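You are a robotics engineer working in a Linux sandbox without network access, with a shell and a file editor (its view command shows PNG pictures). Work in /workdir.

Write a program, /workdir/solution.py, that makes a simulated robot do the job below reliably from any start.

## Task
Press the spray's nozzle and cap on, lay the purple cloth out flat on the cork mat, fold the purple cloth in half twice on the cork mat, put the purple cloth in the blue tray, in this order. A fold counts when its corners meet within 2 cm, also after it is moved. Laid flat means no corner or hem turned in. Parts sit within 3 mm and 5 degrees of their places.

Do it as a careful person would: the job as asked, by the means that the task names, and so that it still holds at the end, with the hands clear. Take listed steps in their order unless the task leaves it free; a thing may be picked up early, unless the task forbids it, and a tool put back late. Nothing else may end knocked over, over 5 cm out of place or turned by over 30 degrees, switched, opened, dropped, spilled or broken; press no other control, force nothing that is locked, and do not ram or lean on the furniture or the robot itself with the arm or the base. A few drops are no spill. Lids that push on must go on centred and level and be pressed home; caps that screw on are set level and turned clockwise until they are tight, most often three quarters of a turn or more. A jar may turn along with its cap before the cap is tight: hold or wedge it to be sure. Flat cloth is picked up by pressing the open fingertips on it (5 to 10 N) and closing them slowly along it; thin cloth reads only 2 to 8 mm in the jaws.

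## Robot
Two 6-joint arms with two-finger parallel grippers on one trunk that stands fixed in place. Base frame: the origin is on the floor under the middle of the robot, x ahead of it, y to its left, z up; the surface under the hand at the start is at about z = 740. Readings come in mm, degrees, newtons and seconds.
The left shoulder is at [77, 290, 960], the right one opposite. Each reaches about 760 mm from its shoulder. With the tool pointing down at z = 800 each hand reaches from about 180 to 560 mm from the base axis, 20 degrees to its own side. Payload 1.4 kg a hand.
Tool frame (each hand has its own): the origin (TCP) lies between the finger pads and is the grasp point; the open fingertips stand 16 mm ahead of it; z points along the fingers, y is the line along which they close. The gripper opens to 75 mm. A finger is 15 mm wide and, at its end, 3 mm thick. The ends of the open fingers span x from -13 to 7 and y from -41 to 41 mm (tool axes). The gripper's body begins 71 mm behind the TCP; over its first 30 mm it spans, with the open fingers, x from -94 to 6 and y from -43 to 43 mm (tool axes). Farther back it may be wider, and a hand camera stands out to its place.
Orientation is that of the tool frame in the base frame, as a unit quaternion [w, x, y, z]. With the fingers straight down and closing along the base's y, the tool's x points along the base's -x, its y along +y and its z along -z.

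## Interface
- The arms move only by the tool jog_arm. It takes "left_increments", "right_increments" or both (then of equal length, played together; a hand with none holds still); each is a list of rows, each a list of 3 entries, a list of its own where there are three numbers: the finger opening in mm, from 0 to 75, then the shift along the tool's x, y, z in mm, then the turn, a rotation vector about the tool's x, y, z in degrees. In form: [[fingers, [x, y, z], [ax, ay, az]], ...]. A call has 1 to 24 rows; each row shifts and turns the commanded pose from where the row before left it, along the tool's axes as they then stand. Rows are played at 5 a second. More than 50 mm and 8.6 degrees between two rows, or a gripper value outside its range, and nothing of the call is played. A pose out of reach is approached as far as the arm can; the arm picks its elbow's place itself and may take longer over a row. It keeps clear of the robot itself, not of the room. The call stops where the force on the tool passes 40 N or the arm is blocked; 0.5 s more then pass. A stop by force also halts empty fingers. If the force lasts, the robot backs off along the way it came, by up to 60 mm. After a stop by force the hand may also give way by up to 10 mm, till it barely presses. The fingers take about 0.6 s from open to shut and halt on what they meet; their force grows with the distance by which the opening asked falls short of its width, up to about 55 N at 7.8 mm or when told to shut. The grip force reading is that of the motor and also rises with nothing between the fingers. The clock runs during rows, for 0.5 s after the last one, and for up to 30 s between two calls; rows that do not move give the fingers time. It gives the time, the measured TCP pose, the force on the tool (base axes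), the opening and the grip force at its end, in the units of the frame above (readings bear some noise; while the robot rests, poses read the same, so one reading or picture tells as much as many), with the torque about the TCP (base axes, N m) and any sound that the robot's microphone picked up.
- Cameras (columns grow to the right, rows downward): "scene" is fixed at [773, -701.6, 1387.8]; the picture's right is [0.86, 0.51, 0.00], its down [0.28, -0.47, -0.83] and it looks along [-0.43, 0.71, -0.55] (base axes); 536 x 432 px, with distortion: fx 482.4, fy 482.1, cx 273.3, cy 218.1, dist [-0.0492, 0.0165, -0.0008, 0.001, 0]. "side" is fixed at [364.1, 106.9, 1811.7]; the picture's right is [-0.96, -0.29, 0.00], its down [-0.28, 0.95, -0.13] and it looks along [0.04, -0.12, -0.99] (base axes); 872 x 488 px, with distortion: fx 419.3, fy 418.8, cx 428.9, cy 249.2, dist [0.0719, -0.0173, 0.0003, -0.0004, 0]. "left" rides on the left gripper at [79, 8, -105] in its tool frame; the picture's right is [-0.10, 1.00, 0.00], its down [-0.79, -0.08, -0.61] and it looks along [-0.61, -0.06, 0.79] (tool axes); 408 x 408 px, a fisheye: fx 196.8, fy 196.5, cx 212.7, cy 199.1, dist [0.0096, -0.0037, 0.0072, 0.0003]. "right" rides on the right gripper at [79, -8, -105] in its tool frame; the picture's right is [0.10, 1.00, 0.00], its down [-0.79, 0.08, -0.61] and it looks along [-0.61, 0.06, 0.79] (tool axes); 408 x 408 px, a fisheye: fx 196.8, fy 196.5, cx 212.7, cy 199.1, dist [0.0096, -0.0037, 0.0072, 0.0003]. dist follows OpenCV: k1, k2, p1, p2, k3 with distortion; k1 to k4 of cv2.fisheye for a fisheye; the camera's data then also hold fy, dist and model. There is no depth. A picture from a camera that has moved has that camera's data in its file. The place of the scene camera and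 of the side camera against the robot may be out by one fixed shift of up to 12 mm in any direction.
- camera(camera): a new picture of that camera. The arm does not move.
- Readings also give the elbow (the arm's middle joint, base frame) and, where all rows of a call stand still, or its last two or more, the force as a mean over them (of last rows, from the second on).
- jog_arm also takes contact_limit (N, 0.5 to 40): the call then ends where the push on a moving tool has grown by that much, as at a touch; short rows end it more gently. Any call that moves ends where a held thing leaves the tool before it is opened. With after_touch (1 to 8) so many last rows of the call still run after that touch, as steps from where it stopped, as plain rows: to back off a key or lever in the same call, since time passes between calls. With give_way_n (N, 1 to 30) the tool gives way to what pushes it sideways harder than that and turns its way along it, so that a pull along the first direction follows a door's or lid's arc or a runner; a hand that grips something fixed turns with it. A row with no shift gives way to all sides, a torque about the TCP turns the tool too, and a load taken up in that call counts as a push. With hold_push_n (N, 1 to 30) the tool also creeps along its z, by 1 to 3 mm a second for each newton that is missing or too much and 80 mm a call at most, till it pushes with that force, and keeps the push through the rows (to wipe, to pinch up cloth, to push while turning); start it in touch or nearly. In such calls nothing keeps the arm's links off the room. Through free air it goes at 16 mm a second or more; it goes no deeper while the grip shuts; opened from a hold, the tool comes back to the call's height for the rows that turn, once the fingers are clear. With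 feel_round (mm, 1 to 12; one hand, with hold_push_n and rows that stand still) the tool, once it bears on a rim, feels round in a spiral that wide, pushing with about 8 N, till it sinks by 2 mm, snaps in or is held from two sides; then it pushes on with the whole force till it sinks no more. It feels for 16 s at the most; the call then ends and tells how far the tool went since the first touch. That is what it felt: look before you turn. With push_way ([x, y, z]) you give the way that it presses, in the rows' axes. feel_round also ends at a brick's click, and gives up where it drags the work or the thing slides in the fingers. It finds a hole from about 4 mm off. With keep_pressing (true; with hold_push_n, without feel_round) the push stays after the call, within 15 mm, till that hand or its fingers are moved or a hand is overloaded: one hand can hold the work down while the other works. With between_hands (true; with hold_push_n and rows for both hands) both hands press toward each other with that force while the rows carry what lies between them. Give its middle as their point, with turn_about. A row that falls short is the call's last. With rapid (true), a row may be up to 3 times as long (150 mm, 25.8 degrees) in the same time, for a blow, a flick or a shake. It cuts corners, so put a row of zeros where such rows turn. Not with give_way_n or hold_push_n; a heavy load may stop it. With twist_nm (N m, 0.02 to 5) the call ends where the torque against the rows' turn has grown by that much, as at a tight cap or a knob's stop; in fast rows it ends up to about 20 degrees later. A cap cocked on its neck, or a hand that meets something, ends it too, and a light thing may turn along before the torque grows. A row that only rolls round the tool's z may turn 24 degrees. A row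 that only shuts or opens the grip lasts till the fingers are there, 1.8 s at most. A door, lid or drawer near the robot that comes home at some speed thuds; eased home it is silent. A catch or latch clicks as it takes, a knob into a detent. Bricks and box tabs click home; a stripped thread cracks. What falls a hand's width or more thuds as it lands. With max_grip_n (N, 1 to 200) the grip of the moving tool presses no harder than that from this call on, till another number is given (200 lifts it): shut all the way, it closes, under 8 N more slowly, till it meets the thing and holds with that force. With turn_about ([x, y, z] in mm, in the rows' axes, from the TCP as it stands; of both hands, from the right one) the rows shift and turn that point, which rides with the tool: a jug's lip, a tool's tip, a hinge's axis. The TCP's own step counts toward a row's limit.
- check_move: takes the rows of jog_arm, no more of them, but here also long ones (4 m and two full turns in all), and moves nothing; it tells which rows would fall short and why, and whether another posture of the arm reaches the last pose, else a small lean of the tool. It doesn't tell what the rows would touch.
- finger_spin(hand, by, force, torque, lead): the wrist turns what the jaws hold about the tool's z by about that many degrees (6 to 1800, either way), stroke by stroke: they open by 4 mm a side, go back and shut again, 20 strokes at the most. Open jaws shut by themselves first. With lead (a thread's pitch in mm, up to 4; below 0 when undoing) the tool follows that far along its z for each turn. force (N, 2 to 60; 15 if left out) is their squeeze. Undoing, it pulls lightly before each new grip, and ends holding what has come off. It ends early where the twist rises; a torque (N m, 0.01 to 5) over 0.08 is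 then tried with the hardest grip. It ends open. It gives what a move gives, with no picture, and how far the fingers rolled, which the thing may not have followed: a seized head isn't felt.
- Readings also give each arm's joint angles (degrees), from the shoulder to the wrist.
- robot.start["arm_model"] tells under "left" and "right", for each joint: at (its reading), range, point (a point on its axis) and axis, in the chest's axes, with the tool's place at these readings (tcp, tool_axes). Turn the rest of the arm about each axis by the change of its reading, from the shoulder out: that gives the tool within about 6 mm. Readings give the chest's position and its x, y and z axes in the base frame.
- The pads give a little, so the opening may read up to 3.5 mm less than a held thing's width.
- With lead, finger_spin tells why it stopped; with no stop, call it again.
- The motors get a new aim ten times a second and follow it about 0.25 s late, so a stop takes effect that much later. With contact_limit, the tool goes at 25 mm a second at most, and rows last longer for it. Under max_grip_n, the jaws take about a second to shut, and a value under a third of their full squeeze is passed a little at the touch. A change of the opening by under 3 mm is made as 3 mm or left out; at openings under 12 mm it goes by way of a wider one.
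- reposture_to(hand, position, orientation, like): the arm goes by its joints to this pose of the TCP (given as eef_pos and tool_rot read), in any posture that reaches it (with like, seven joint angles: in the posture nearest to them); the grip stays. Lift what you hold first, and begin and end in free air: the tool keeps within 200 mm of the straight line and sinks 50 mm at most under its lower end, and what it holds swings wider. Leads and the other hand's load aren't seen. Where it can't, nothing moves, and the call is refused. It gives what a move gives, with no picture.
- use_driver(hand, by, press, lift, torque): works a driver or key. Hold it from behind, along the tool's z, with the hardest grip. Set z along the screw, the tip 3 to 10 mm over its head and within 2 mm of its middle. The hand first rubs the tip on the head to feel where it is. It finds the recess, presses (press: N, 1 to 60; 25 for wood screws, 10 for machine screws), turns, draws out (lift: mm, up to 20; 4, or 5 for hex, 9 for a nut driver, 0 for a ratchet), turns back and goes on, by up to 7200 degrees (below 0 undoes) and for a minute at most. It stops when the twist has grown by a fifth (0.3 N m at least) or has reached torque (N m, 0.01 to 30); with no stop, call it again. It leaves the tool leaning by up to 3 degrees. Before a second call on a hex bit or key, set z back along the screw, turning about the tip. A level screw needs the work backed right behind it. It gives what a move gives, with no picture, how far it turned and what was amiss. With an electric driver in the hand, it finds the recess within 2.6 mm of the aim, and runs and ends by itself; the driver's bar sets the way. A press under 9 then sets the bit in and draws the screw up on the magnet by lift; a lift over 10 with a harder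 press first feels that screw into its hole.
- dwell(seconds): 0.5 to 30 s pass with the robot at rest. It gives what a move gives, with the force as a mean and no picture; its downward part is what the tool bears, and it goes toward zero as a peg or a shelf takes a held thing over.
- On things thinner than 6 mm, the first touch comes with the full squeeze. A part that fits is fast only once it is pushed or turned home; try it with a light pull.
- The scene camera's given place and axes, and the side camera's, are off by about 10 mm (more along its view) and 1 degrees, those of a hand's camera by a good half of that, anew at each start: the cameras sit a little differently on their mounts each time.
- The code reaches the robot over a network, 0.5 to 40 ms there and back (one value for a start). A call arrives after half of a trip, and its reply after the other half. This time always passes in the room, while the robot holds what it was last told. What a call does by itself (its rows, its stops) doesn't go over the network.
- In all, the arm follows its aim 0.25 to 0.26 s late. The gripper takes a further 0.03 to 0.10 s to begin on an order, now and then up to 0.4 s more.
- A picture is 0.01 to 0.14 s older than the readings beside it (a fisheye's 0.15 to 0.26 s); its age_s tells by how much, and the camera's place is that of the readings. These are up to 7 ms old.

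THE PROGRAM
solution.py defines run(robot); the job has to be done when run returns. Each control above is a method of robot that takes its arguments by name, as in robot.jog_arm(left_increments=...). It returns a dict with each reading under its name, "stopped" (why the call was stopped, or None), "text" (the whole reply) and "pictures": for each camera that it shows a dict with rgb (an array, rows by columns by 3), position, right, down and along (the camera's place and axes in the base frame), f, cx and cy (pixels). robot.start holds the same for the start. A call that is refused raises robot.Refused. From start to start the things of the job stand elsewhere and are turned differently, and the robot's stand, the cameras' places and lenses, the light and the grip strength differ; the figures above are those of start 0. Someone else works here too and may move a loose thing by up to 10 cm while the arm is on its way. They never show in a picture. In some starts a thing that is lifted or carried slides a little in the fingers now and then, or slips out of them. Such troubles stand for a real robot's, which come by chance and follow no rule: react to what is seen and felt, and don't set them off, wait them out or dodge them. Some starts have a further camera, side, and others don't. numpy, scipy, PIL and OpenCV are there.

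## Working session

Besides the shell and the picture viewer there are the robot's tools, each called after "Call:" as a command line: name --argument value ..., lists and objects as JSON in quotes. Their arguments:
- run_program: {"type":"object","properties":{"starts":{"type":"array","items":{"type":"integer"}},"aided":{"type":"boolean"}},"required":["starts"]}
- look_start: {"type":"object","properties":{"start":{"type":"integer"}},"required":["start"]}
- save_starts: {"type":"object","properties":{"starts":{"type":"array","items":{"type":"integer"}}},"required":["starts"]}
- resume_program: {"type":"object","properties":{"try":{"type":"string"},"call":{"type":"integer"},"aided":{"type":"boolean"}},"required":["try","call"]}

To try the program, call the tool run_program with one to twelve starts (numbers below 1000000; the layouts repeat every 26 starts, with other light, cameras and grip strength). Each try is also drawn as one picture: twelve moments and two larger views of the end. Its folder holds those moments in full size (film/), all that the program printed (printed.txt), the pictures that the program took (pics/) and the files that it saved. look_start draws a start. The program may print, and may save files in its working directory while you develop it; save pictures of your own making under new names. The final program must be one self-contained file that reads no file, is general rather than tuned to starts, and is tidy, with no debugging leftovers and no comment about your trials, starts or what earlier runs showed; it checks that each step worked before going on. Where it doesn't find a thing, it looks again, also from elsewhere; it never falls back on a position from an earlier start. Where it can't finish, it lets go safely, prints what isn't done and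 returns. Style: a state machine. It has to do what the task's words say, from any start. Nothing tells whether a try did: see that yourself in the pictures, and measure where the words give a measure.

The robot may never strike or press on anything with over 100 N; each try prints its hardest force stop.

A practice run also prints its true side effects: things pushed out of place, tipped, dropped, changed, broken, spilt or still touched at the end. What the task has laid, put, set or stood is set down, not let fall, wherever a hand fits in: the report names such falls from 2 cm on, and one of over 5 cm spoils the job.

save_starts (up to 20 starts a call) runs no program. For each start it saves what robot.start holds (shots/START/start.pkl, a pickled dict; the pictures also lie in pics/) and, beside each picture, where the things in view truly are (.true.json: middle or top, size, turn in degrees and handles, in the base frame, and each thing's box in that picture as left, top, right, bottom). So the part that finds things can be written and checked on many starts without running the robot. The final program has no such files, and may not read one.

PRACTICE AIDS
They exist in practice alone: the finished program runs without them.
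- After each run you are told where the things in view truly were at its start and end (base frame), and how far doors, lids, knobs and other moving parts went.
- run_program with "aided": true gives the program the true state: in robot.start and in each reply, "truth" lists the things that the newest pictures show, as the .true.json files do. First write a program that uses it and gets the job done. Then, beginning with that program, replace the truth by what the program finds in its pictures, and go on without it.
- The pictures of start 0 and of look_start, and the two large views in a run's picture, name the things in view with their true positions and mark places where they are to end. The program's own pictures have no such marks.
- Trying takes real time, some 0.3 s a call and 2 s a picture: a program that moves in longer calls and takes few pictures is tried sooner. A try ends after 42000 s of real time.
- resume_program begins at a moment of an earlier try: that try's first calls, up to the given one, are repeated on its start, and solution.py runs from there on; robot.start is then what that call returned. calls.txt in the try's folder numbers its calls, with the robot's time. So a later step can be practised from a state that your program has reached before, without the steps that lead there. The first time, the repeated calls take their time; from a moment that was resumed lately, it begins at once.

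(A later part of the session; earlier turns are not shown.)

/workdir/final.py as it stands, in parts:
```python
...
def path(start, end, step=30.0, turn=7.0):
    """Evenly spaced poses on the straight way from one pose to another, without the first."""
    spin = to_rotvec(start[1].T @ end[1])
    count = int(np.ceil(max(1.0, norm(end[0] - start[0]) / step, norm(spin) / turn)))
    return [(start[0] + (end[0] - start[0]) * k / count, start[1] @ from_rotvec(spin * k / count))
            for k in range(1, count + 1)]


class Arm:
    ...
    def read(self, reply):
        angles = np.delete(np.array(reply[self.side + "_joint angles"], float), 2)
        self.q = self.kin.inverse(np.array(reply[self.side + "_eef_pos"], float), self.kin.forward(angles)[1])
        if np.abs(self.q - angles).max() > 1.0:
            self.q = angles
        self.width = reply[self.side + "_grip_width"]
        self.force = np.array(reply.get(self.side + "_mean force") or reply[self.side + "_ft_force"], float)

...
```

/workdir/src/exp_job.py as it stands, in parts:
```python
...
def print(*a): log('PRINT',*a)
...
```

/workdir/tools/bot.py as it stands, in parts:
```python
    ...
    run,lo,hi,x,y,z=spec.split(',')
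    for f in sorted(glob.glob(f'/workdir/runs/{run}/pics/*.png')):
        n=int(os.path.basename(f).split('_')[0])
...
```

View /workdir/runs/148_start306/film.png

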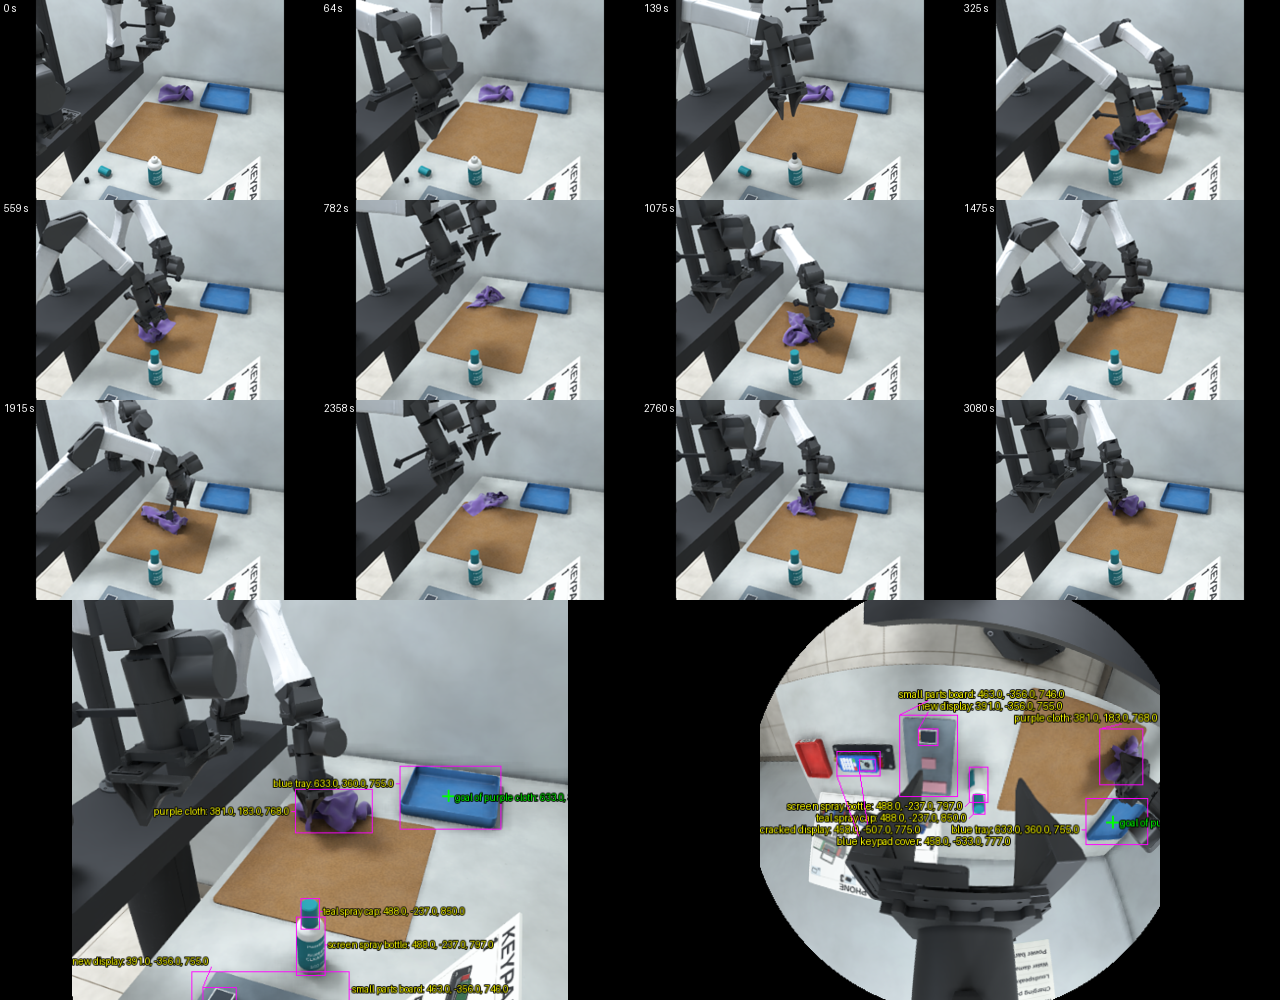

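View /workdir/runs/148_start309/film.png

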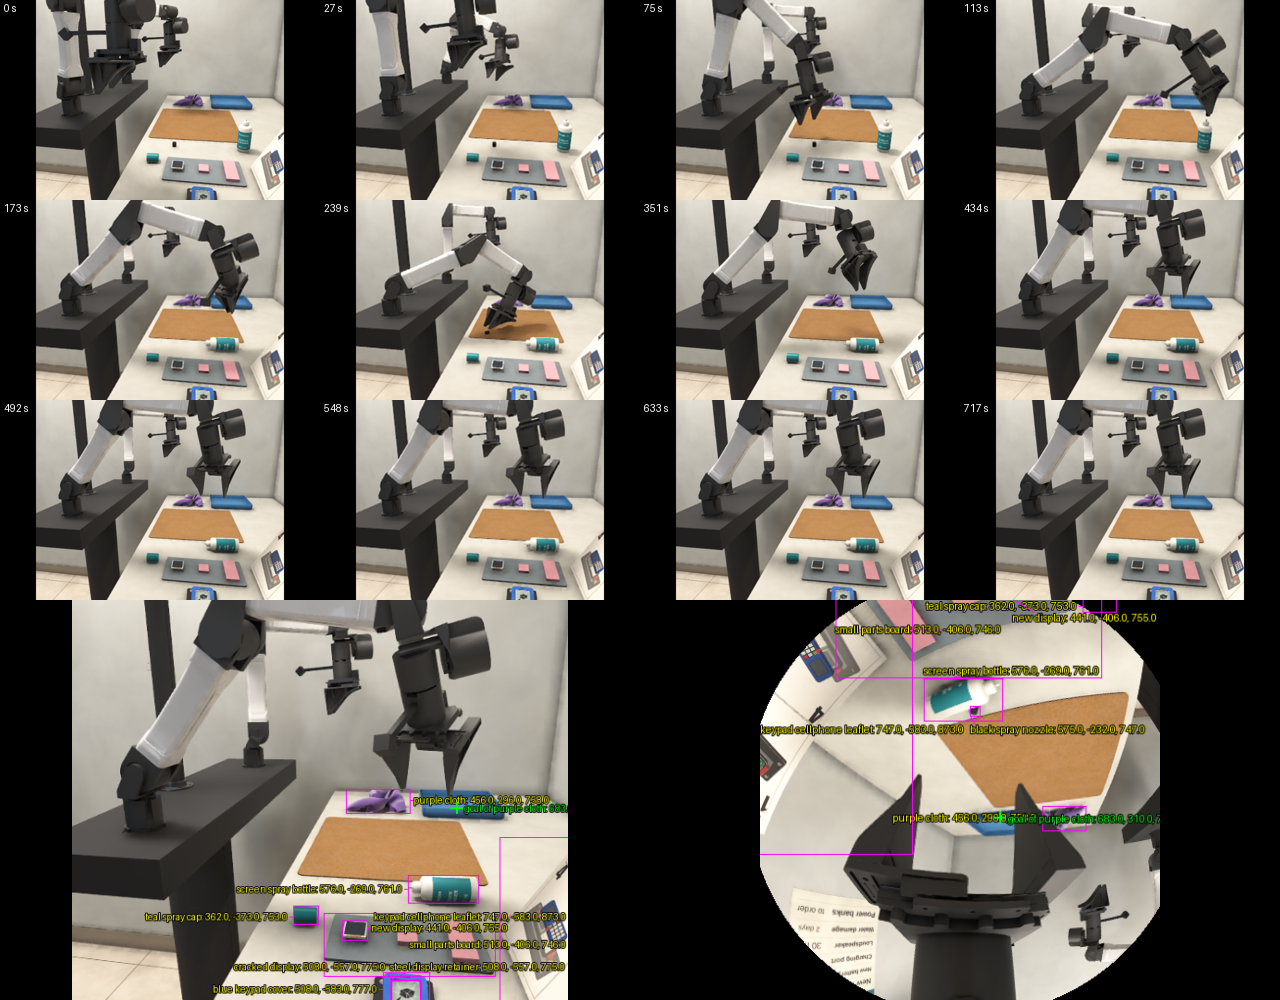

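```bash
cd /workdir && cat src/arm.py src/plan.py
```

```text
# ---------------------------------------------------------------- arms

class Failed(Exception):
    """A step did not work; the message says what was seen or felt."""


class GiveUp(Exception):
    """The job cannot be finished; the message says why."""


# What the fits raise on a picture that shows too little.
UNREADABLE = (ValueError, IndexError)


def path(start, end, step=30.0, turn=7.0):
    """Evenly spaced poses on the straight way from one pose to another, without the first."""
    spin = to_rotvec(start[1].T @ end[1])
    count = int(np.ceil(max(1.0, norm(end[0] - start[0]) / step, norm(spin) / turn)))
    return [(start[0] + (end[0] - start[0]) * k / count, start[1] @ from_rotvec(spin * k / count))
            for k in range(1, count + 1)]


class Arm:
    """One arm. Its point and axes are the true pose of the tool, as far as the model knows it."""

    LINK_GIVE = vec(0.04, 0.04, 0.05, 0.5, 0.7, 0.7)
    MOTOR_GIVE = vec(0.15, 0.125, 0.125, 1.8, 2.2, 2.5)

    def __init__(self, rig, side, start):
        self.rig, self.side = rig, side
        self.kin = Kinematics(start["arm_model"][side], start["chest position"])
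        self.read(start)
        camera = View(start["pictures"][side])
        point, axes = self.aim = self.kin.forward(self.q)
        self.model = TrueArm(self.kin, (axes.T @ (camera.origin - point), axes.T @ camera.axes))
        self.grip = min(self.width, OPEN)
        self.held, self.unloaded = None, []

    def read(self, reply):
        angles = np.delete(np.array(reply[self.side + "_joint angles"], float), 2)
        self.q = self.kin.inverse(np.array(reply[self.side + "_eef_pos"], float), self.kin.forward(angles)[1])
        if np.abs(self.q - angles).max() > 1.0:
            self.q = angles
        self.width = reply[self.side + "_grip_width"]
        self.force = np.array(reply.get(self.side + "_mean force") or reply[self.side + "_ft_force"], float)

    @property
    def pose(self):
        return self.model.tool(self.q)

    @property
    def point(self):
        return self.pose[0]

    @property
    def axes(self):
        return self.pose[1]

    @property
    def aimed(self):
        """The true pose that the motors are told to hold."""
        return self.model.tool(self.kin.inverse(*self.aim))

    def resync(self, lost, exact=False):
        """Keep the notion of the commanded pose near the measured one: stops and limits change it."""
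        point, axes = self.kin.forward(self.q)
        miss, turn = point - self.aim[0], to_rotvec(self.aim[1].T @ axes)
        share = 1.0 if lost else 0.0 if exact else 1.0 if norm(miss) > 20.0 or norm(turn) > 6.0 else 0.15
        self.aim = self.aim[0] + share * miss, self.aim[1] @ from_rotvec(share * turn)

    def margin(self, point, axes):
        return self.kin.margin(self.model.joints(point, axes))

    def rows(self, poses, grips):
        """Rows that take the commanded pose through true poses, and the commanded pose after each."""
        rows, aims = [], [self.aim]
        for pose, grip in zip(poses, grips):
            point, axes = aims[-1]
            goal = aims[-1] if pose is None else self.kin.forward(self.model.joints(*pose))
            shift, turn = axes.T @ (goal[0] - point), to_rotvec(axes.T @ goal[1])
            shift, turn = shift / max(1.0, norm(shift) / 49.0), turn / max(1.0, norm(turn) / 8.5)
            rows.append([float(np.clip(grip, 0.0, OPEN)), shift.tolist(), turn.tolist()])
            aims.append((point + axes @ shift, axes @ from_rotvec(turn)))
        return rows, aims[1:]

    def play(self, poses, grips=None, **options):
        return self.rig.play({self: poses}, None if grips is None else {self: grips}, **options)

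    def move(self, point, axes=None, step=30.0, grip=None, **options):
        start = self.aimed
        poses = path(start, (np.asarray(point, float), start[1] if axes is None else axes), step)
        return self.play(poses, None if grip is None else [grip] * len(poses), **options)

    def shift(self, by, **options):
        return self.move(self.aimed[0] + by, **options)

    def sink(self, goal, axes, most=3.0, step=2.5, onward=False):
        """Go straight down to a point in short steps, or till the push passes most (N), gives way or something snaps.

        Under a push the soft joints would swing the tool aside, so the command leads against that.
        It starts in free air unless it goes onward from a touch. Returns the push, the height and whether it snapped."""
        self.unloaded = self.unloaded if onward else []
        point, push, peak, snapped = self.point, 3.0 * onward, 0.0, False
        for _ in range(70):
            give = vec(0.0, 0.0, -np.clip(point[2] - goal[2], 0.5, step), 0.0, 0.0, 0.0)
            if push:
                give = self.kin.deflection(self.q, self.LINK_GIVE + self.MOTOR_GIVE)
                give *= -min(3.0, 4.0 / give[2])
            lean = to_rotvec(axes @ self.axes.T) - self.kin.deflection(self.q, self.LINK_GIVE)[3:] * push
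            lean *= 0.25 * (norm(lean) > 1.5)
            aside = at_height(goal - point, 0.0) * (0.8 if push else 0.45)
            aimed = self.aimed
            stopped = self.play([(aimed[0] + give[:3] + aside, from_rotvec(give[3:] + lean) @ aimed[1]), None, None], exact=True, pushing=True)
            recent = self.unloaded[-8:] or [self.force[2]]
            push = self.force[2] - np.median(recent)
            if push < np.clip(np.ptp(recent) + 1.5, 3.0, 6.0):
                self.unloaded.append(self.force[2])
                push = 0.0
            point = self.point + self.kin.deflection(self.q, self.LINK_GIVE)[:3] * push
            peak, snapped = max(peak, push), "snap" in str(self.rig.reply.get("heard"))
            log('      sink', round(push, 1), point - goal, self.force, snapped)
            if snapped or stopped or push > most or peak > max(push + 6.0, 9.0) or point[2] < goal[2] + 0.4:
                break
            if push and norm((point - goal)[:2]) > 7.0:
                break
        return push, point[2], snapped

    def fingers(self, opening, rows=1, **options):
        openings = np.linspace(min(self.width, OPEN), opening, rows + 1)[1:]
        return self.play([None] * rows, openings, **options)

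    def glimpse(self):
        """The hand camera's view, placed by the arm's model alone: best for seeing things against the hand."""
        if not self.rig.at_rest:
            self.play([None] * 2)
            self.rig.at_rest = True
        view = View(self.rig.picture(self.side))
        view.origin, view.axes = self.model.camera(self.q)
        return view

    def look(self):
        """The hand camera's view, placed by the mat. A view from a new posture also refines the model."""
        view = self.glimpse()
        if len(self.model.poses) < 80 and all(np.abs(pose[0] - self.q).max() > 5.0 for pose in self.model.poses):
            self.model.learn(view, self.q, self.width, self.rig.mat)
        view.origin, view.axes = self.model.camera(self.q)
        self.rig.mat.locate(view, (0.25, 1.5))
        return view


class Rig:
    """The robot: both arms and the fixed cameras."""

    def __init__(self, robot):
        self.robot = robot
        self.left, self.right = self.arms = [Arm(self, side, robot.start) for side in ("left", "right")]
        self.fixed = {name: None for name in ("scene", "side") if name in robot.start["pictures"]}
        self.mat = self.tray = None
        self.posts, self.at_rest = {}, False

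    def picture(self, name):
        return self.robot.camera(camera=name)["pictures"][name]

    def look(self, name):
        """A fixed camera's view, placed by the mat the first time that it shows the mat well."""
        view = View(self.picture(name))
        if self.fixed[name] is not None:
            view.origin, view.axes = self.fixed[name]
        elif self.mat.locate(view, (1.0, 15.0)) is not None:
            self.fixed[name] = view.origin, view.axes
        view.placed = self.fixed[name] is not None
        return view

    def play(self, poses, grips=None, exact=False, pushing=False, **options):
        """Play poses (None: stay) and openings for one arm or both. Returns why it stopped, if that was a slip or came of pushing."""
        grips, self.at_rest = grips or {}, False
        count = max(len(p) for p in poses.values())
        plans = {}
        for arm, way in poses.items():
            openings = list(grips.get(arm, [arm.grip]))
            plans[arm] = arm.rows(list(way) + [None] * (count - len(way)), openings + openings[-1:] * count)
        for first in range(0, count, 24):
            rows = {arm.side + "_increments": plan[0][first:first + 24] for arm, plan in plans.items()}
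            self.reply = self.robot.jog_arm(**rows, **options)
            for arm in self.arms:
                arm.read(self.reply)
            for arm, (played, aims) in plans.items():
                last = min(first + 24, count) - 1
                arm.grip, arm.aim = played[last][0], aims[last]
                arm.resync(bool(self.reply["stopped"]) or "hold_push_n" in options, exact)
            stopped = self.reply["stopped"]
            if stopped and not pushing and "left the tool" not in stopped:
                raise Failed(stopped)
            if stopped:
                return stopped
        return None


# ---------------------------------------------------------------- choosing postures

PAD = vec(2.0, 0.0, 16.0)
HAND_BALLS = np.array([[-14, 20, -25, 14], [-40, 22, -55, 20], [-76, 34, -90, 22], [-20, 34, -90, 22],
                       [-26, 72, -118, 18], [-66, 58, -118, 18]], float)
HAND_BALLS = np.vstack([HAND_BALLS, HAND_BALLS * [1, -1, 1, 1],
                        [[-44, 0, -150, 48], [-52, 0, -200, 64], [40, 0, -135, 14], [80, 0, -104, 22], [84, 0, -150, 15]]])
BALL_RADII = np.concatenate([HAND_BALLS[:, 3], [40.0, 36.0, 36.0, 36.0, 50.0, 62.0]])
ARM_RADII = BALL_RADII + np.concatenate([np.zeros(len(HAND_BALLS)), [34.0, 22.0, 8.0, 0.0, 0.0, 0.0]])
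FINGER_BALLS = np.array([[-2, 0, 14], [-2, 30, 6], [-2, -30, 6], [-10, 30, -25], [-10, -30, -25]], float)
CHEST_X, CHEST_TOP = 165.0, 960.0
# Room round the mat that is not the job's (low and high corner): wall, parts board, repair stand, leaflet.
KEEP_OUT = np.array([[[-900, 510, 0], [900, 900, 2000]], [[-85, -500, 0], [135, -328, 757]],
                     [[-85, -900, 0], [135, -500, 782]], [[162, -900, 0], [360, -353, 1005]]], float)
YAWS, TILTS = (grid.ravel() for grid in np.meshgrid(np.arange(-180.0, 180.0, 7.5), np.arange(-20.0, 76.0, 5.0)))
POSTURES = tool_axes(YAWS, TILTS)
EASINGS = np.array([from_rotvec([x, y, 0.0]) @ rot(2, z) for x in range(-70, 71, 10) for y in range(-70, 71, 10)
                    for z in (-90, -65, -45, -30, -15, 0, 15, 30, 45, 65, 90) if np.hypot(x, y) < 75.0])


def angle_between(a, b):
    return np.degrees(np.arccos(np.clip(((a * b).sum((-1, -2)) - 1.0) / 2.0, -1.0, 1.0)))


def halfway(a, b):
    """The postures midway between others."""
    left, _, right = np.linalg.svd(a + b)
    return left @ right


def lowest_tip(axes):
    """How far the fingertips reach below the TCP."""
    return -axes[..., 2, 2] * 16.0 + np.maximum(-axes[..., 2, 0] * 7.0, axes[..., 2, 0] * 13.0)


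def tip_pose(tip, axes, pad=PAD):
    """The pose that puts a spot of the pads over a point and the fingertips' lowest corner at its height."""
    point = tip - axes @ pad
    point[..., 2] = tip[..., 2] + lowest_tip(axes)
    return point, axes


def tip_of(pose):
    return at_height(pose[0] + pose[1] @ PAD, pose[0][2] - lowest_tip(pose[1]))


def balls(arm, point, axes):
    """Centres of balls that cover the hand and the forearm."""
    _, elbow, wrist, hand = arm.kin.chain(arm.kin.inverse(point, axes))[:4]
    links = [elbow + (wrist - elbow) * share for share in (0.0, 0.25, 0.5, 0.75, 1.0)] + [(wrist + hand) / 2]
    return np.concatenate([point[..., None, :] + HAND_BALLS[:, :3] @ np.swapaxes(axes, -1, -2), np.stack(links, -2)], -2)


def gap(first, second):
    """The least distance between two sets of balls."""
    squares = (first ** 2).sum(-1)[..., None] + (second ** 2).sum(-1)[..., None, :] - 2.0 * first @ np.swapaxes(second, -1, -2)
    return (np.sqrt(np.abs(squares)) - ARM_RADII[:, None] - ARM_RADII).min((-1, -2))


def from_posts(points, posts):
    """The distance of points from the nearest of some upright posts."""
    room = np.full(points.shape[:-1], np.inf)
    for place, radius, top in posts.values():
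        beside = np.maximum(norm(points[..., :2] - place[:2]) - radius, 0.0)
        room = np.minimum(room, np.hypot(beside, np.maximum(points[..., 2] - top, 0.0)))
    return room


def finger_room(posts, point, axes):
    """The least distance of the open fingers, and of what they may hold, from posts."""
    return from_posts(point[..., None, :] + FINGER_BALLS @ np.swapaxes(axes, -1, -2), posts).min(-1) - 18.0


def headroom(centres, rig, posts=None):
    """The least distance of balls from the bench, the chest, the room kept out of, the tray's rim and upright posts."""
    x, z = centres[..., 0], centres[..., 2]
    chest = np.hypot(np.maximum(x - CHEST_X, 0.0), np.maximum(z - CHEST_TOP, 0.0))
    room = np.minimum(z - TABLE_Z, chest)
    local = np.concatenate([rig.mat.local(centres), z[..., None]], -1)
    for low, high in KEEP_OUT:
        room = np.minimum(room, norm(np.maximum(np.maximum(low - local, local - high), 0.0)))
    if rig.tray is not None:
        room = np.minimum(room, np.hypot(np.maximum(rig.tray.beside(centres) - 3.0, 0.0), np.maximum(z - Tray.RIM, 0.0)))
    return (np.minimum(room, from_posts(centres, rig.posts if posts is None else posts)) - BALL_RADII).min(-1)


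def strain(arm, point, axes, lifts=(0.0,), spare=3.0, posts=None):
    """A cost for what poses lack of reach and room, also when lifted; 1000 or more if they cannot be taken."""
    cost = 0.0
    for lift in lifts:
        margin = arm.margin(point + UP * lift, axes)
        room = headroom(balls(arm, point + UP * lift, axes), arm.rig, posts)
        cost = cost + 1000.0 * (margin < spare) + 4.0 * np.maximum(8.0 - margin, 0.0)
        cost = cost + 1000.0 * (room < 2.0) + 2.0 * np.maximum(12.0 - room, 0.0)
    return cost


def best_postures(tips, options, costs, lifts=(0.0,)):
    """The cheapest of each arm's options for its fingertips' spot that keep the arms apart, and the cost of them all."""
    arms = list(tips)
    costs = [costs[arm] + strain(arm, *tip_pose(tips[arm], options[arm]), lifts) for arm in arms]
    order = [np.argsort(cost)[:150] for cost in costs]
    if len(arms) == 1:
        return {arms[0]: options[arms[0]][order[0][0]]}, costs[0].min()
    apart = np.inf
    for lift in {0.0, 1.7 * lifts[-1]}:
        first, second = (balls(arm, *tip_pose(tips[arm] + UP * lift, options[arm][best])) for arm, best in zip(arms, order))
        apart = np.minimum(apart, gap(first[:, None], second[None]))
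    total = costs[0][order[0]][:, None] + costs[1][order[1]] + 1000.0 * (apart < 30.0) + 4.0 * np.maximum(60.0 - apart, 0.0)
    picks = np.unravel_index(total.argmin(), total.shape)
    return {arm: options[arm][best[pick]] for arm, best, pick in zip(arms, order, picks)}, total.min()


def home(arm):
    """A pose at the arm's own side, clear of the work."""
    return vec(300.0, arm.rig.mat.centre[1] + 395.0 if arm is arm.rig.left else -290.0, 1030.0), tool_axes(0.0, 5.0)


def lifted(arm, angles):
    """The joint angles with the hand raised straight up, over the bottle's height if it reaches that far."""
    point, axes = arm.model.tool(angles)
    heights = [z for z in np.arange(935.0, point[2], -15.0) if arm.margin(at_height(point, z), axes) > 0.0]
    return arm.model.joints(at_height(point, heights[0]), axes) if heights else angles


def joint_ways(ends, step=35.0):
    """Poses for each arm between two sets of joint angles, in equal numbers of rows, kept from dipping to the bench."""
    for count in range(1, 200):
        ways = {arm: arm.model.tool(a + (b - a) * np.linspace(0, 1, count + 1)[:, None]) for arm, (a, b) in ends.items()}
        if all(norm(np.diff(points, axis=0)).max() < step and angle_between(axes[1:], axes[:-1]).max() < 7.5
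               for points, axes in ways.values()):
            break
    for points, _ in ways.values():
        points[:, 2] = np.maximum(points[:, 2], min(points[0, 2], points[-1, 2], MAT_Z + 110.0))
    return ways


def glide(rig, goals, grips=None):
    """Move hands through free air by their joints, by the shortest route that keeps them clear."""
    now = {arm: arm.kin.inverse(*arm.aim) for arm in rig.arms}
    end = {arm: arm.model.joints(*goals[arm]) if arm in goals else now[arm] for arm in rig.arms}
    rest = {arm: arm.model.joints(*home(arm)) for arm in rig.arms}
    stops = {arm: [(now[arm], now[arm]), (end[arm], end[arm]), (now[arm], end[arm]), (rest[arm], rest[arm]), (rest[arm], end[arm]),
                   (now[arm], rest[arm]), (lifted(arm, now[arm]), lifted(arm, end[arm]))][:7 if arm in goals else 1] for arm in rig.arms}
    routes = [[now, end]] + [[now, *({rig.left: a, rig.right: b} for a, b in zip(left, right)), end]
                             for left in stops[rig.left] for right in stops[rig.right]]
    best = None
    for route in sorted(routes, key=lambda r: sum(max(np.abs(a[arm] - b[arm]).max() for arm in a) for a, b in zip(r, r[1:]))):
        legs = [joint_ways({arm: (a[arm], b[arm]) for arm in a}) for a, b in zip(route, route[1:])
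                if any(a[arm] is not b[arm] for arm in a)]
        if not legs:
            return None
        ways = {arm: [np.concatenate([leg[arm][k][leg is not legs[0]:] for leg in legs]) for k in (0, 1)] for arm in rig.arms}
        covers = [balls(arm, *ways[arm]) for arm in rig.arms]
        rooms = [gap(*covers) - 35.0] + [finger_room(rig.posts, *ways[arm]) for arm in goals]
        rooms += [headroom(cover, rig) for arm, cover in zip(rig.arms, covers) if arm in goals]
        lack = max(min(15.0, room[0], room[-1]) - 1.0 - room.min() for room in rooms)
        if best is None or lack < best[0]:
            best = lack, ways
        if lack <= 0.0:
            break
    if best[0] > 15.0:
        raise Failed("there is no clear way for the arms")
    return rig.play({arm: list(zip(*best[1][arm]))[1:] for arm in goals}, grips)


def plan_carry(starts, ways, wishes, step=22.0):
    """Poses that lead fingertips along ways together, each hand as near as it can be to the axes wished for, and their cost."""
    last, poses, worst = starts, {arm: [] for arm in ways}, 0.0
    for k in range(len(next(iter(ways.values())))):
        tips = {arm: way[k] for arm, way in ways.items()}
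        options = {arm: EASINGS @ wishes[arm][k] for arm in ways}
        costs = {arm: angle_between(EASINGS, np.eye(3)) + angle_between(options[arm], last[arm][1]) ** 2 / 60.0 for arm in ways}
        postures, cost = best_postures(tips, options, costs)
        goals, worst = {arm: tip_pose(tips[arm], postures[arm]) for arm in ways}, max(worst, cost)
        count = max(len(path(last[arm], goals[arm], step)) for arm in ways)
        for arm in ways:
            start, spin = tip_of(last[arm]), to_rotvec(last[arm][1].T @ postures[arm])
            poses[arm] += [tip_pose(start + (tips[arm] - start) * share, last[arm][1] @ from_rotvec(spin * share))
                           for share in np.arange(1, count + 1) / count]
        last = goals
    return poses, worst
```

```bash
cd /workdir && cat src/spray.py
```

```text
# ---------------------------------------------------------------- handling the spray's parts

HOLD = vec(2.0, 0.0, 9.0)
FINE_YAWS, FINE_TILTS = (grid.ravel() for grid in np.meshgrid(np.arange(-180.0, 180.0, 5.0), np.arange(-50.0, 58.0, 2.5)))
FINE = tool_axes(FINE_YAWS, FINE_TILTS)


def outward(arm, point):
    return heading(point - arm.kin.base)


def clash(posts, points, clear):
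    """Whether points come near a post."""
    hit = np.zeros(points.shape[:-1], bool)
    for place, radius, top in posts.values():
        hit |= (norm((points - place)[..., :2]) < radius + clear) & (points[..., 2] < top + 3.0)
    return hit


def other_posts(rig, part):
    return {name: post for name, post in rig.posts.items() if name != part.name}


def peek(arm, point, yaw, distance=170.0):
    """A close view of a point, as near as may be along a heading, past the bottle."""
    origin = arm.model.camera_mount()[0]
    options = []
    for more in (0.0, 50.0, 110.0, 180.0):
        points = point - POSTURES @ (origin + (distance + more) * vec(-0.36, 0.0, 0.93))
        cost = np.abs(wrap(YAWS - yaw)) + np.abs(TILTS - 25.0) + 0.25 * more + strain(arm, points, POSTURES, (0.0, -25.0))
        sight = point + (points + POSTURES @ origin - point) * np.linspace(0.1, 0.9, 9)[:, None, None]
        for place, radius, top in arm.rig.posts.values():
            if norm((place - point)[:2]) > radius:
                cost += 150.0 * ((norm((sight - place)[..., :2]) < radius + 16.0) & (sight[..., 2] < top + 10.0)).any(0)
        cost += 1000.0 * ((points[:, 2] - lowest_tip(POSTURES) < 820.0) | (finger_room(arm.rig.posts, points - UP * 10.0, POSTURES) < 15.0))
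        options.append((cost.min(), points[cost.argmin()], POSTURES[cost.argmin()]))
    cost, *pose = min(options, key=lambda option: option[0])
    if cost > 1000.0:
        raise Failed("the hand cannot get a close view")
    glide(arm.rig, {arm: pose})
    return arm.look()


def close_in(arm, part, goal, axes, opening=None):
    """Come straight down to a pose that goes with a part, placing the part against the hand on the way."""
    glide(arm.rig, {arm: (goal() + UP * 70.0, axes)}, None if opening is None else {arm: [opening]})
    for height in (70.0, 30.0, 0.0):
        if height < 70.0:
            arm.move(goal() + UP * height, axes, step=15.0)
        view = arm.look()
        view.origin, view.axes = arm.model.camera(arm.q)
        steep = unit(view.origin - part.centre)[2] > 0.55 or height == 70.0
        fitted = type(part)(part.centre, part.axis).fit([view], (2.5, 1.0, 0.3, 0.1), np.eye(3)[:2] if steep else [axes[:, 1], UP])
        log('      close', part.name, fitted.centre, round(fitted.agreement(view), 2), steep)
        if fitted.agreement(view) > part.least:
            part.centre, part.axis = fitted.centre, fitted.axis
        elif not height:
            raise Failed(f"the {part.name} is not where it was seen")
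    return view


def across_sight(arm, part, view):
    """Two directions across a view's line of sight to a part."""
    return [arm.axes[:, 1], np.cross(arm.axes[:, 1], unit(part.centre - view.origin))]


def grasp_poses(arm, part, axes):
    """Poses that straddle a part, and what each costs. At the end of the arm's reach they take its near end."""
    tip = at_height(part.centre, part.centre[2] - part.height + (part.hold if part.upright else 3.0))
    others = other_posts(arm.rig, part)
    middle = tip_pose(tip, axes, HOLD)[0]
    points = np.array([middle, middle + 2.0 * UP - along(outward(arm, tip)) * (3.0 if part.upright else 0.3 * part.length)])
    cost = strain(arm, points, np.array([axes, axes]), (0.0, 30.0), -2.0, others) + [[0.0], [120.0]]
    cost += 3.0 * np.maximum(np.degrees(np.arcsin(axes[:, 2, 0])) - 30.0, 0.0)
    for side in (-1.0, 1.0):
        for spot in (vec(3.0, side * (part.radius + 10.0), 14.0), vec(-3.0, side * (part.radius + 14.0), -5.0)):
            cost += 300.0 * clash(others, points + axes @ spot, 8.0)
    return points[cost.argmin(0), np.arange(len(axes))], cost.min(0)


def grasp(arm, part, axes):
    """Close the fingers on a part and lift it. The arm then knows the part's place in the tool's frame."""
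    def goal():
        return grasp_poses(arm, part, axes[None])[0][0]

    endwise = abs(part.axis @ axes[:, 1])
    opening = 2.0 * part.radius + 16.0 + (part.length - part.radius) * endwise
    close_in(arm, part, lambda: goal() + UP * (part.height + 14.0), axes, opening)
    del arm.rig.posts[part.name]
    height = arm.sink(goal(), axes, 4.0, 3.0)[1]
    view = arm.glimpse()
    part.fit([view], (0.4, 0.1), across_sight(arm, part, view))
    log('   grasp', part.centre, round(part.agreement(view), 2), arm.point - goal())
    if height > goal()[2] + 7.0 or part.agreement(view) < 0.25:
        raise Failed(f"the fingers did not come down round the {part.name}")
    for again in (True, True, False):
        arm.fingers(0.0, 4, max_grip_n=part.grip)
        view = arm.glimpse()
        if abs(arm.width + 1.5 - (part.length if endwise > 0.7 else 2.0 * part.radius)) > 4.0:
            raise Failed(f"the fingers missed the {part.name}")
        part.centre = part.centre + ((arm.point - part.centre) @ arm.axes[:, 1]) * arm.axes[:, 1]
        part.fit([view], (0.6, 0.3, 0.1), across_sight(arm, part, view)[1:])
        miss = at_height(goal() - arm.point, 0.0)
        log('   edge', miss @ axes[:, 0])
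        if not again or miss @ axes[:, 0] < 3.0:
            break
        # At the pads' edge the part would spring out under a push: take it again.
        arm.fingers(opening, 3)
        arm.shift(miss + UP * 2.0)
        arm.sink(at_height(goal(), height), axes, 4.0)
    arm.held = type(part)(arm.axes.T @ (part.centre - arm.point), arm.axes.T @ part.axis)
    arm.held.clear = part.agreement(view)
    log('   closed', arm.width, round(part.agreement(view), 2), arm.held.centre)
    arm.shift(UP * 60.0, step=15.0)


def follow_slide(arm, view):
    """Note how far the held part has slid down in the fingers. Returns whether it still sits straight in them."""
    held = arm.held
    if arm.width < 2.0 * held.radius - 5.0:
        arm.held = None
        raise Failed(f"the {held.name} slipped out of the fingers")
    part = type(held)(arm.point + arm.axes @ held.centre, arm.axes @ held.axis).fit([view], (1.5, 0.5, 0.1), [UP])
    log('      slid', arm.axes.T @ (part.centre - arm.point) - held.centre, round(part.agreement(view), 2))
    held.centre = arm.axes.T @ (part.centre - arm.point)
    return part.agreement(view) > 0.6 * held.clear


def free_spot(rig, part):
    """A handy spot for a part on the mat's right half, clear of the other parts."""
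    others = other_posts(rig, part)
    spots = rig.mat.centre + np.array([(x, y, 0.0) for x in np.arange(-140.0, 141.0, 20.0) for y in np.arange(-150.0, 1.0, 25.0)])
    return spots[(norm(spots[:, :2] - [390.0, -160.0]) + 500.0 * clash(others, spots, 110.0)
                  + 500.0 * clash(others, spots, 50.0)).argmin()]


def set_down(arm, spot, axes):
    """Put the held part on a spot of the bench and draw the hand up."""
    height = type(arm.held)(spot, axes @ arm.held.axis).height
    over_bottle(arm, spot)
    glide(arm.rig, {arm: (spot + UP * (height + 45.0) - axes @ arm.held.centre, axes)})
    follow_slide(arm, arm.glimpse())
    goal = spot + UP * height - axes @ arm.held.centre
    arm.move(goal + UP * 14.0, axes, step=12.0)
    arm.sink(goal - UP * 8.0, axes, 3.0, 2.0)
    let_go(arm)


def put_aside(arm):
    """Stand the held part on a free spot, the same way up as it is held. Returns the spot."""
    spot, turns = free_spot(arm.rig, arm.held), np.arange(-180.0, 180.0, 10.0)
    axes = rot(2, turns) @ arm.axes
    points = spot + UP * arm.held.length / 2 - axes @ arm.held.centre
    set_down(arm, spot, axes[(strain(arm, points, axes, (0.0, 50.0)) + 0.1 * np.abs(turns)).argmin()])
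    return spot


def let_go(arm):
    arm.play([arm.pose] * 3, np.linspace(arm.width, min(arm.width + 20.0, OPEN), 4)[1:])
    arm.held = None
    arm.shift(UP * 50.0, step=12.0)


def turn_over(arm, part):
    """Take a part to a free spot and stand it on its open end, or else lay it so that it can be stood up next."""
    spot = free_spot(arm.rig, part)
    askew = np.degrees(np.arcsin(np.abs(FINE[:, :, 1] @ part.axis).clip(0.0, 1.0)))
    costs = grasp_poses(arm, part, FINE)[1] + np.minimum(askew, 110.0 - askew) * 4.0
    point = spot + UP * (part.length / 2 + 2.0)
    places = strain(arm, np.tile(point, (len(FINE), 1)), FINE, (0.0, 50.0), posts=other_posts(arm.rig, part))
    picks, puts = np.argsort(costs)[:300], np.flatnonzero(places < 1000.0)
    after = np.einsum("pij,gj->gpi", FINE[puts], part.axis @ FINE[picks])
    standing = np.degrees(np.arccos(np.clip(-after[..., 2], -1.0, 1.0))) * 15.0 + 2000.0 * (askew[picks, None] > 8.0)
    lying = 400.0 + np.abs(after[..., 2]) * 2000.0 + np.abs(wrap(heading(after) - outward(arm, spot)))
    total = costs[picks, None] + places[puts] + np.minimum(standing, lying)
    pick, put = np.unravel_index(total.argmin(), total.shape)
    log('   turn', part.name, yt(FINE[picks[pick]]), yt(FINE[puts[put]]), total.min(), costs[picks[pick]], after[pick, put])
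    if costs[picks[pick]] > 1000.0:
        raise Failed(f"the {part.name} is out of reach")
    grasp(arm, part, FINE[picks[pick]])
    set_down(arm, spot, FINE[puts[put]])
    return type(part)(spot + UP * 15.0, after[pick, put])


def over_bottle(arm, goal):
    """Lift the hand over the bottle's height if the bottle is near its way."""
    way = arm.point + np.linspace(0.0, 1.0, 20)[:, None] * at_height(goal - arm.point, 0.0)
    if clash(arm.rig.posts, way - UP * 50.0, 70.0).any():
        arm.move(at_height(arm.aimed[0], 925.0), step=20.0)


def pressing_costs(arm, bottle, height, axes):
    """Costs of postures for pushing down on the bottle with the fingertips at a height over its foot.

    The push should pass near the wrist's soft joints, the elbow be well bent and the camera see the label."""
    points = tip_pose(bottle.foot + UP * height, axes, HOLD)[0]
    cost = strain(arm, points, axes, (0.0, 45.0), posts={"bottle": (bottle.centre, 22.0, bottle.foot[2] + 90.0)})
    _, _, wrist, hand = arm.kin.chain(arm.kin.inverse(points, axes))[:4]
    out = along(outward(arm, hand))
    cost += 0.5 * np.hypot(((points - wrist) * out).sum(-1), ((points - hand) * np.cross(UP, out)).sum(-1))
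    cost += 2.0 * np.maximum(50.0 - arm.model.joints(points + UP * 25.0, axes)[:, 2], 0.0)
    cost += 2.0 * np.maximum(np.abs(wrap(heading(axes[:, :, 0]) - heading(bottle.front))) - 100.0, 0.0)
    return cost + 1000.0 * (axes[:, 2, 0] > 0.0)


def push_on(arm, bottle):
    """Centre the held part over the bottle and push it home, trying spots round about. Returns whether it went on."""
    def over(height):
        return bottle.foot + UP * (height + held.length / 2) - axes @ held.centre

    held = arm.held
    upright = np.abs(FINE @ held.axis + UP).max(1)
    axes = FINE[(pressing_costs(arm, bottle, held.seat + held.hold, FINE) + 3000.0 * upright).argmin()]
    axes = from_rotvec(np.degrees(np.cross(UP, axes @ held.axis))) @ axes
    log('   push', yt(axes), heading(bottle.front))
    over_bottle(arm, bottle.centre)
    view = close_in(arm, bottle, lambda: over(held.entry + 18.0), axes)
    ahead, clear, way = unit(np.cross(axes[:, 1], UP)), bottle.agreement(view), 0.0
    for nudge in (0.0, 2.0, 3.5, -1.8, -3.5, 1.0):
        if not follow_slide(arm, view):
            return False
        goal = over(held.seat - 6.0) + ahead * nudge * way
        misalign(arm, held, bottle)
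        _, touch, snapped = arm.sink(goal, axes, 3.5, 2.5)
        log('   touched', touch - over(held.entry)[2])
        # A touch that comes early means that the bottle is nearer to the camera than it seemed.
        way = way or np.sign(over(held.entry + 1.5)[2] - touch)
        if not snapped:
            push, height, snapped = arm.sink(goal, axes, 18.0, 2.0, onward=True)
        if not snapped and push > 14.0 and height < max(touch - 1.5, over(held.guided)[2]):
            push, height, snapped = arm.sink(goal, axes, 29.0, 2.0, onward=True)
        log('   pushed', nudge * way, arm.force[2], arm.point[2] - touch, arm.point[2] - over(held.seat)[2], snapped)
        st('pushed', held.name, 'bottle')
        if snapped:
            return True
        arm.play([arm.pose])
        arm.shift(UP * 16.0, step=6.0)
        if Bottle(bottle.centre + UP * 6.0).fit([arm.glimpse()], (2.5, 0.8), [UP]).centre[2] > bottle.centre[2] + 7.0:
            log('   hangs')
            arm.sink(goal, axes, 30.0, 2.0)
            return True
        arm.move(over(held.entry + 24.0), axes, step=8.0)
        arm.sink(over(held.entry + 16.0), axes, 4.0, 3.0)
        view = arm.glimpse()
        if bottle.fit([view], (1.0, 0.3, 0.1)).agreement(view) < 0.5 * clear:
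            raise Failed("the bottle has moved")
    return False


def press_home(arm, bottle, kind):
    """Press on a part that sits too high on the bottle with the shut fingertips."""
    def over(height):
        return tip_pose(bottle.foot + UP * (height + kind.length), axes, vec(4.0, 0.0, 15.0))[0]

    axes = FINE[pressing_costs(arm, bottle, kind.seat + kind.length, FINE).argmin()]
    close_in(arm, bottle, lambda: over(kind.entry + 16.0), axes, 0.0)
    arm.sink(over(kind.seat - 6.0), axes, 32.0, 2.0)
    arm.play([arm.pose])
    arm.shift(UP * 50.0, step=12.0)
```

```bash
cd /workdir && ls runs/148_start309/pics | head -60 | tr '\n' ' '; ls runs/148_start304/pics | wc -l; ls runs/148_start304/pics | tail -3; ls runs/148_start306/pics | wc -l; sed -n '84,190p' runs/148_start309/calls.txt | awk '{printf "%s:%s%s ", $1,$2,($4=="camera"?"C":"")}'
cat > tools/sheet.py <<'E'
import sys,os,glob,cv2,numpy as np
run,t0,t1=sys.argv[1],float(sys.argv[2]),float(sys.argv[3]); cams=sys.argv[4].split(','); W=int(sys.argv[5]) if len(sys.argv)>5 else 408; N=int(sys.argv[6]) if len(sys.argv)>6 else 16
T={int(l.split()[0]):float(l.split()[1]) for l in open(f'runs/{run}/calls.txt')}
camT=[(n,t) for (n,t),l in zip(T.items(),open(f'runs/{run}/calls.txt')) if 'camera' in l]
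fs=sorted((f for f in glob.glob(f'runs/{run}/pics/*') if f[-3:] in('png','jpg')),key=lambda f:int(os.path.basename(f).split('_')[0]))
print(len(fs),len(camT))
fs=[f for f in fs if int(os.path.basename(f).split('_')[0])>0]
sel=[]
for f in fs:
    k=int(os.path.basename(f).split('_')[0]); n,t=(k,T[k]) if os.environ.get('BYCALL') else camT[k-1]
    if t0<=t<=t1 and any(c in os.path.basename(f) for c in cams): sel.append((f,n,t))
print(len(sel))
if len(sel)>N: sel=[sel[int(round(i))] for i in np.linspace(0,len(sel)-1,N)]
ims=[]
for f,n,t in sel:
    im=cv2.imread(f); s=W/max(im.shape[:2]); im=cv2.resize(im,None,fx=s,fy=s,interpolation=cv2.INTER_AREA); o=np.zeros((W,W,3),np.uint8); o[:im.shape[0],:im.shape[1]]=im
    cv2.putText(o,f'{n} {t:.0f}s '+os.path.basename(f)[:-4],(2,14),0,.5,(0,255,255),1); ims.append(o)
c=max(1,1650//W)
while len(ims)%c: ims.append(ims[0]*0)
cv2.imwrite(f'view/{run}.jpg',np.vstack([np.hstack(ims[i:i+c]) for i in range(0,len(ims),c)]))
E
```

```text
000_left.json 000_left.png 000_right.json 000_right.png 000_scene.json 000_scene.png 000_side.json 000_side.png 001_scene.json 001_scene.png 002_side.json 002_side.png 007_left.json 007_left.png 010_left.json 010_left.png 014_left.json 014_left.png 018_left.json 018_left.png 022_left.json 022_left.png 025_left.json 025_left.png 029_left.json 029_left.png 034_right.json 034_right.png 037_right.json 037_right.png 041_right.json 041_right.png 045_right.json 045_right.png 049_right.json 049_right.png 052_right.json 052_right.png 056_right.json 056_right.png 058_scene.json 058_scene.png 061_right.json 061_right.png 065_right.json 065_right.png 068_right.json 068_right.png 072_right.json 072_right.png 075_right.json 075_right.png 079_right.json 079_right.png 082_right.json 082_right.png 086_right.json 086_right.png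 097_right.json 097_right.png 1944
989_left.png
990_right.json
990_right.png
764
84:100.4 85:100.5C 86:102.4 87:104.2 88:106.9 89:107.8 90:107.9C 91:109.1 92:110.0 93:110.0C 94:111.1 95:112.0 96:112.0C 97:113.3 98:114.5 99:115.6 100:116.7 101:117.9 102:119.0 103:120.2 104:121.3 105:122.4 106:123.6 107:124.7 108:125.8 109:127.0 110:128.1 111:129.3 112:130.4 113:131.5 114:132.7 115:133.8 116:134.9 117:136.1 118:137.2 119:138.3 120:139.5 121:140.2 122:141.4 123:142.3 124:142.3C 125:145.4 126:146.5 127:147.7 128:148.8 129:149.9 130:151.1 131:152.0 132:152.0C 133:153.6 134:153.6C 135:156.4 136:157.3 137:157.3C 138:159.8 139:160.8 140:160.8C 141:163.8 142:164.7 143:164.7C 144:168.8 145:169.7 146:169.8C 147:171.0 148:171.9 149:171.9C 150:173.3 151:174.2 152:174.2C 153:175.3 154:178.7 155:179.6 156:179.7C 157:180.9 158:182.0 159:183.1 160:184.3 161:185.4 162:186.7 163:188.3 164:190.2 165:190.2C 166:193.1 167:194.0 168:194.1C 169:196.4 170:197.4 171:197.4C 172:200.4 173:201.3 174:201.3C 175:207.8 176:208.7 177:208.7C 178:211.7 179:212.6 180:212.6C 181:214.2 182:215.1 183:215.1C 184:218.5 185:219.4 186:219.4C 187:225.5 188:226.4 189:227.4 190:227.4C 
```

View /workdir/runs/148_start304/film.png

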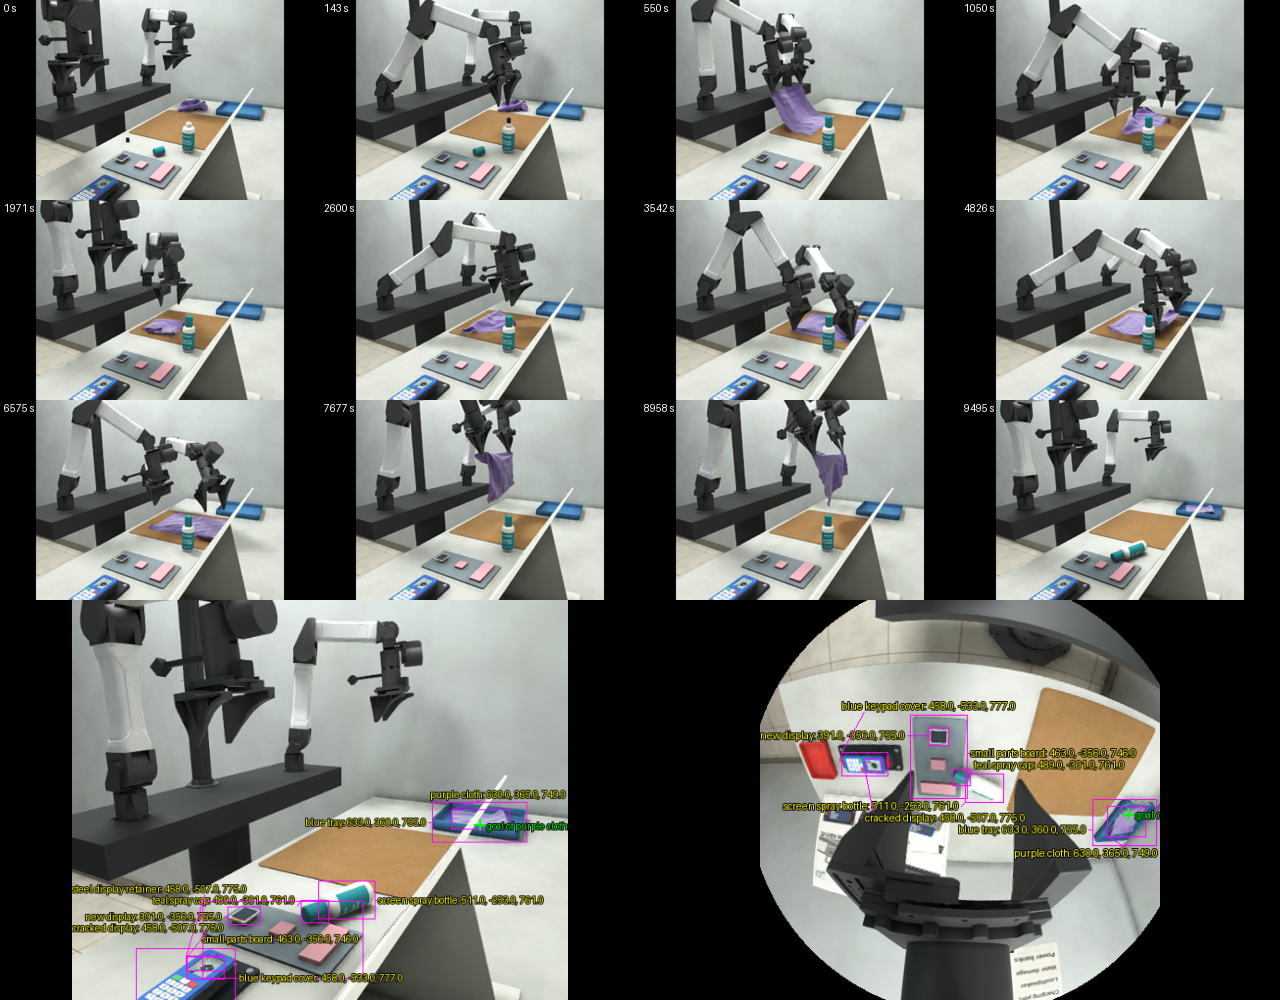

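```bash
cd /workdir && python3 - <<'E'
s=open('tools/sheet.py').read()
s=s.replace("for f in fs:\n    k=int(os.path.basename(f).split('_')[0]); n,t=(k,T[k]) if os.environ.get('BYCALL') else camT[k-1]","for f,(n,t) in zip(fs,camT):")
open('tools/sheet.py','w').write(s)
E
cat runs/148_start309/pics/097_right.json; python3 tools/sheet.py 148_start309 83 155 right,scene 408 12; python3 tools/sheet.py 148_start304 8950 9500 scene 330 25;  python3 tools/sheet.py 148_start306 250 800 scene,left,right 270 36; cat runs/148_start304/printed.txt | cut -c1-100 | tail -12
```

```text
{"position": [292.5, -287.4, 798.9], "right": [-0.1869, 0.9814, -0.0428], "down": [0.2898, 0.0967, 0.9522], "along": [0.9386, 0.1655, -0.3025], "f": 196.8, "cx": 212.7, "cy": 199.1, "fy": 196.5, "dist": [0.0096, -0.0037, 0.0072, 0.0003], "model": "fisheye", "age_s": 0.207}163 159
11
972 968
1
382 378
59
the second fold's corners do not meet: laying it out again
spread_cloth: the cloth's corners are out of reach
recover: there is no clear way for the arms
recover: there is no clear way for the arms
recover: there is no clear way for the arms
recover: there is no clear way for the arms
recover: there is no clear way for the arms
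the first fold's corners do not meet: laying it out again
the first fold's corners do not meet: laying it out again
the second fold's corners do not meet: laying it out again
the first fold's corners do not meet: laying it out again
The nozzle and the cap are on, and the cloth lies in the tray, folded twice.
```

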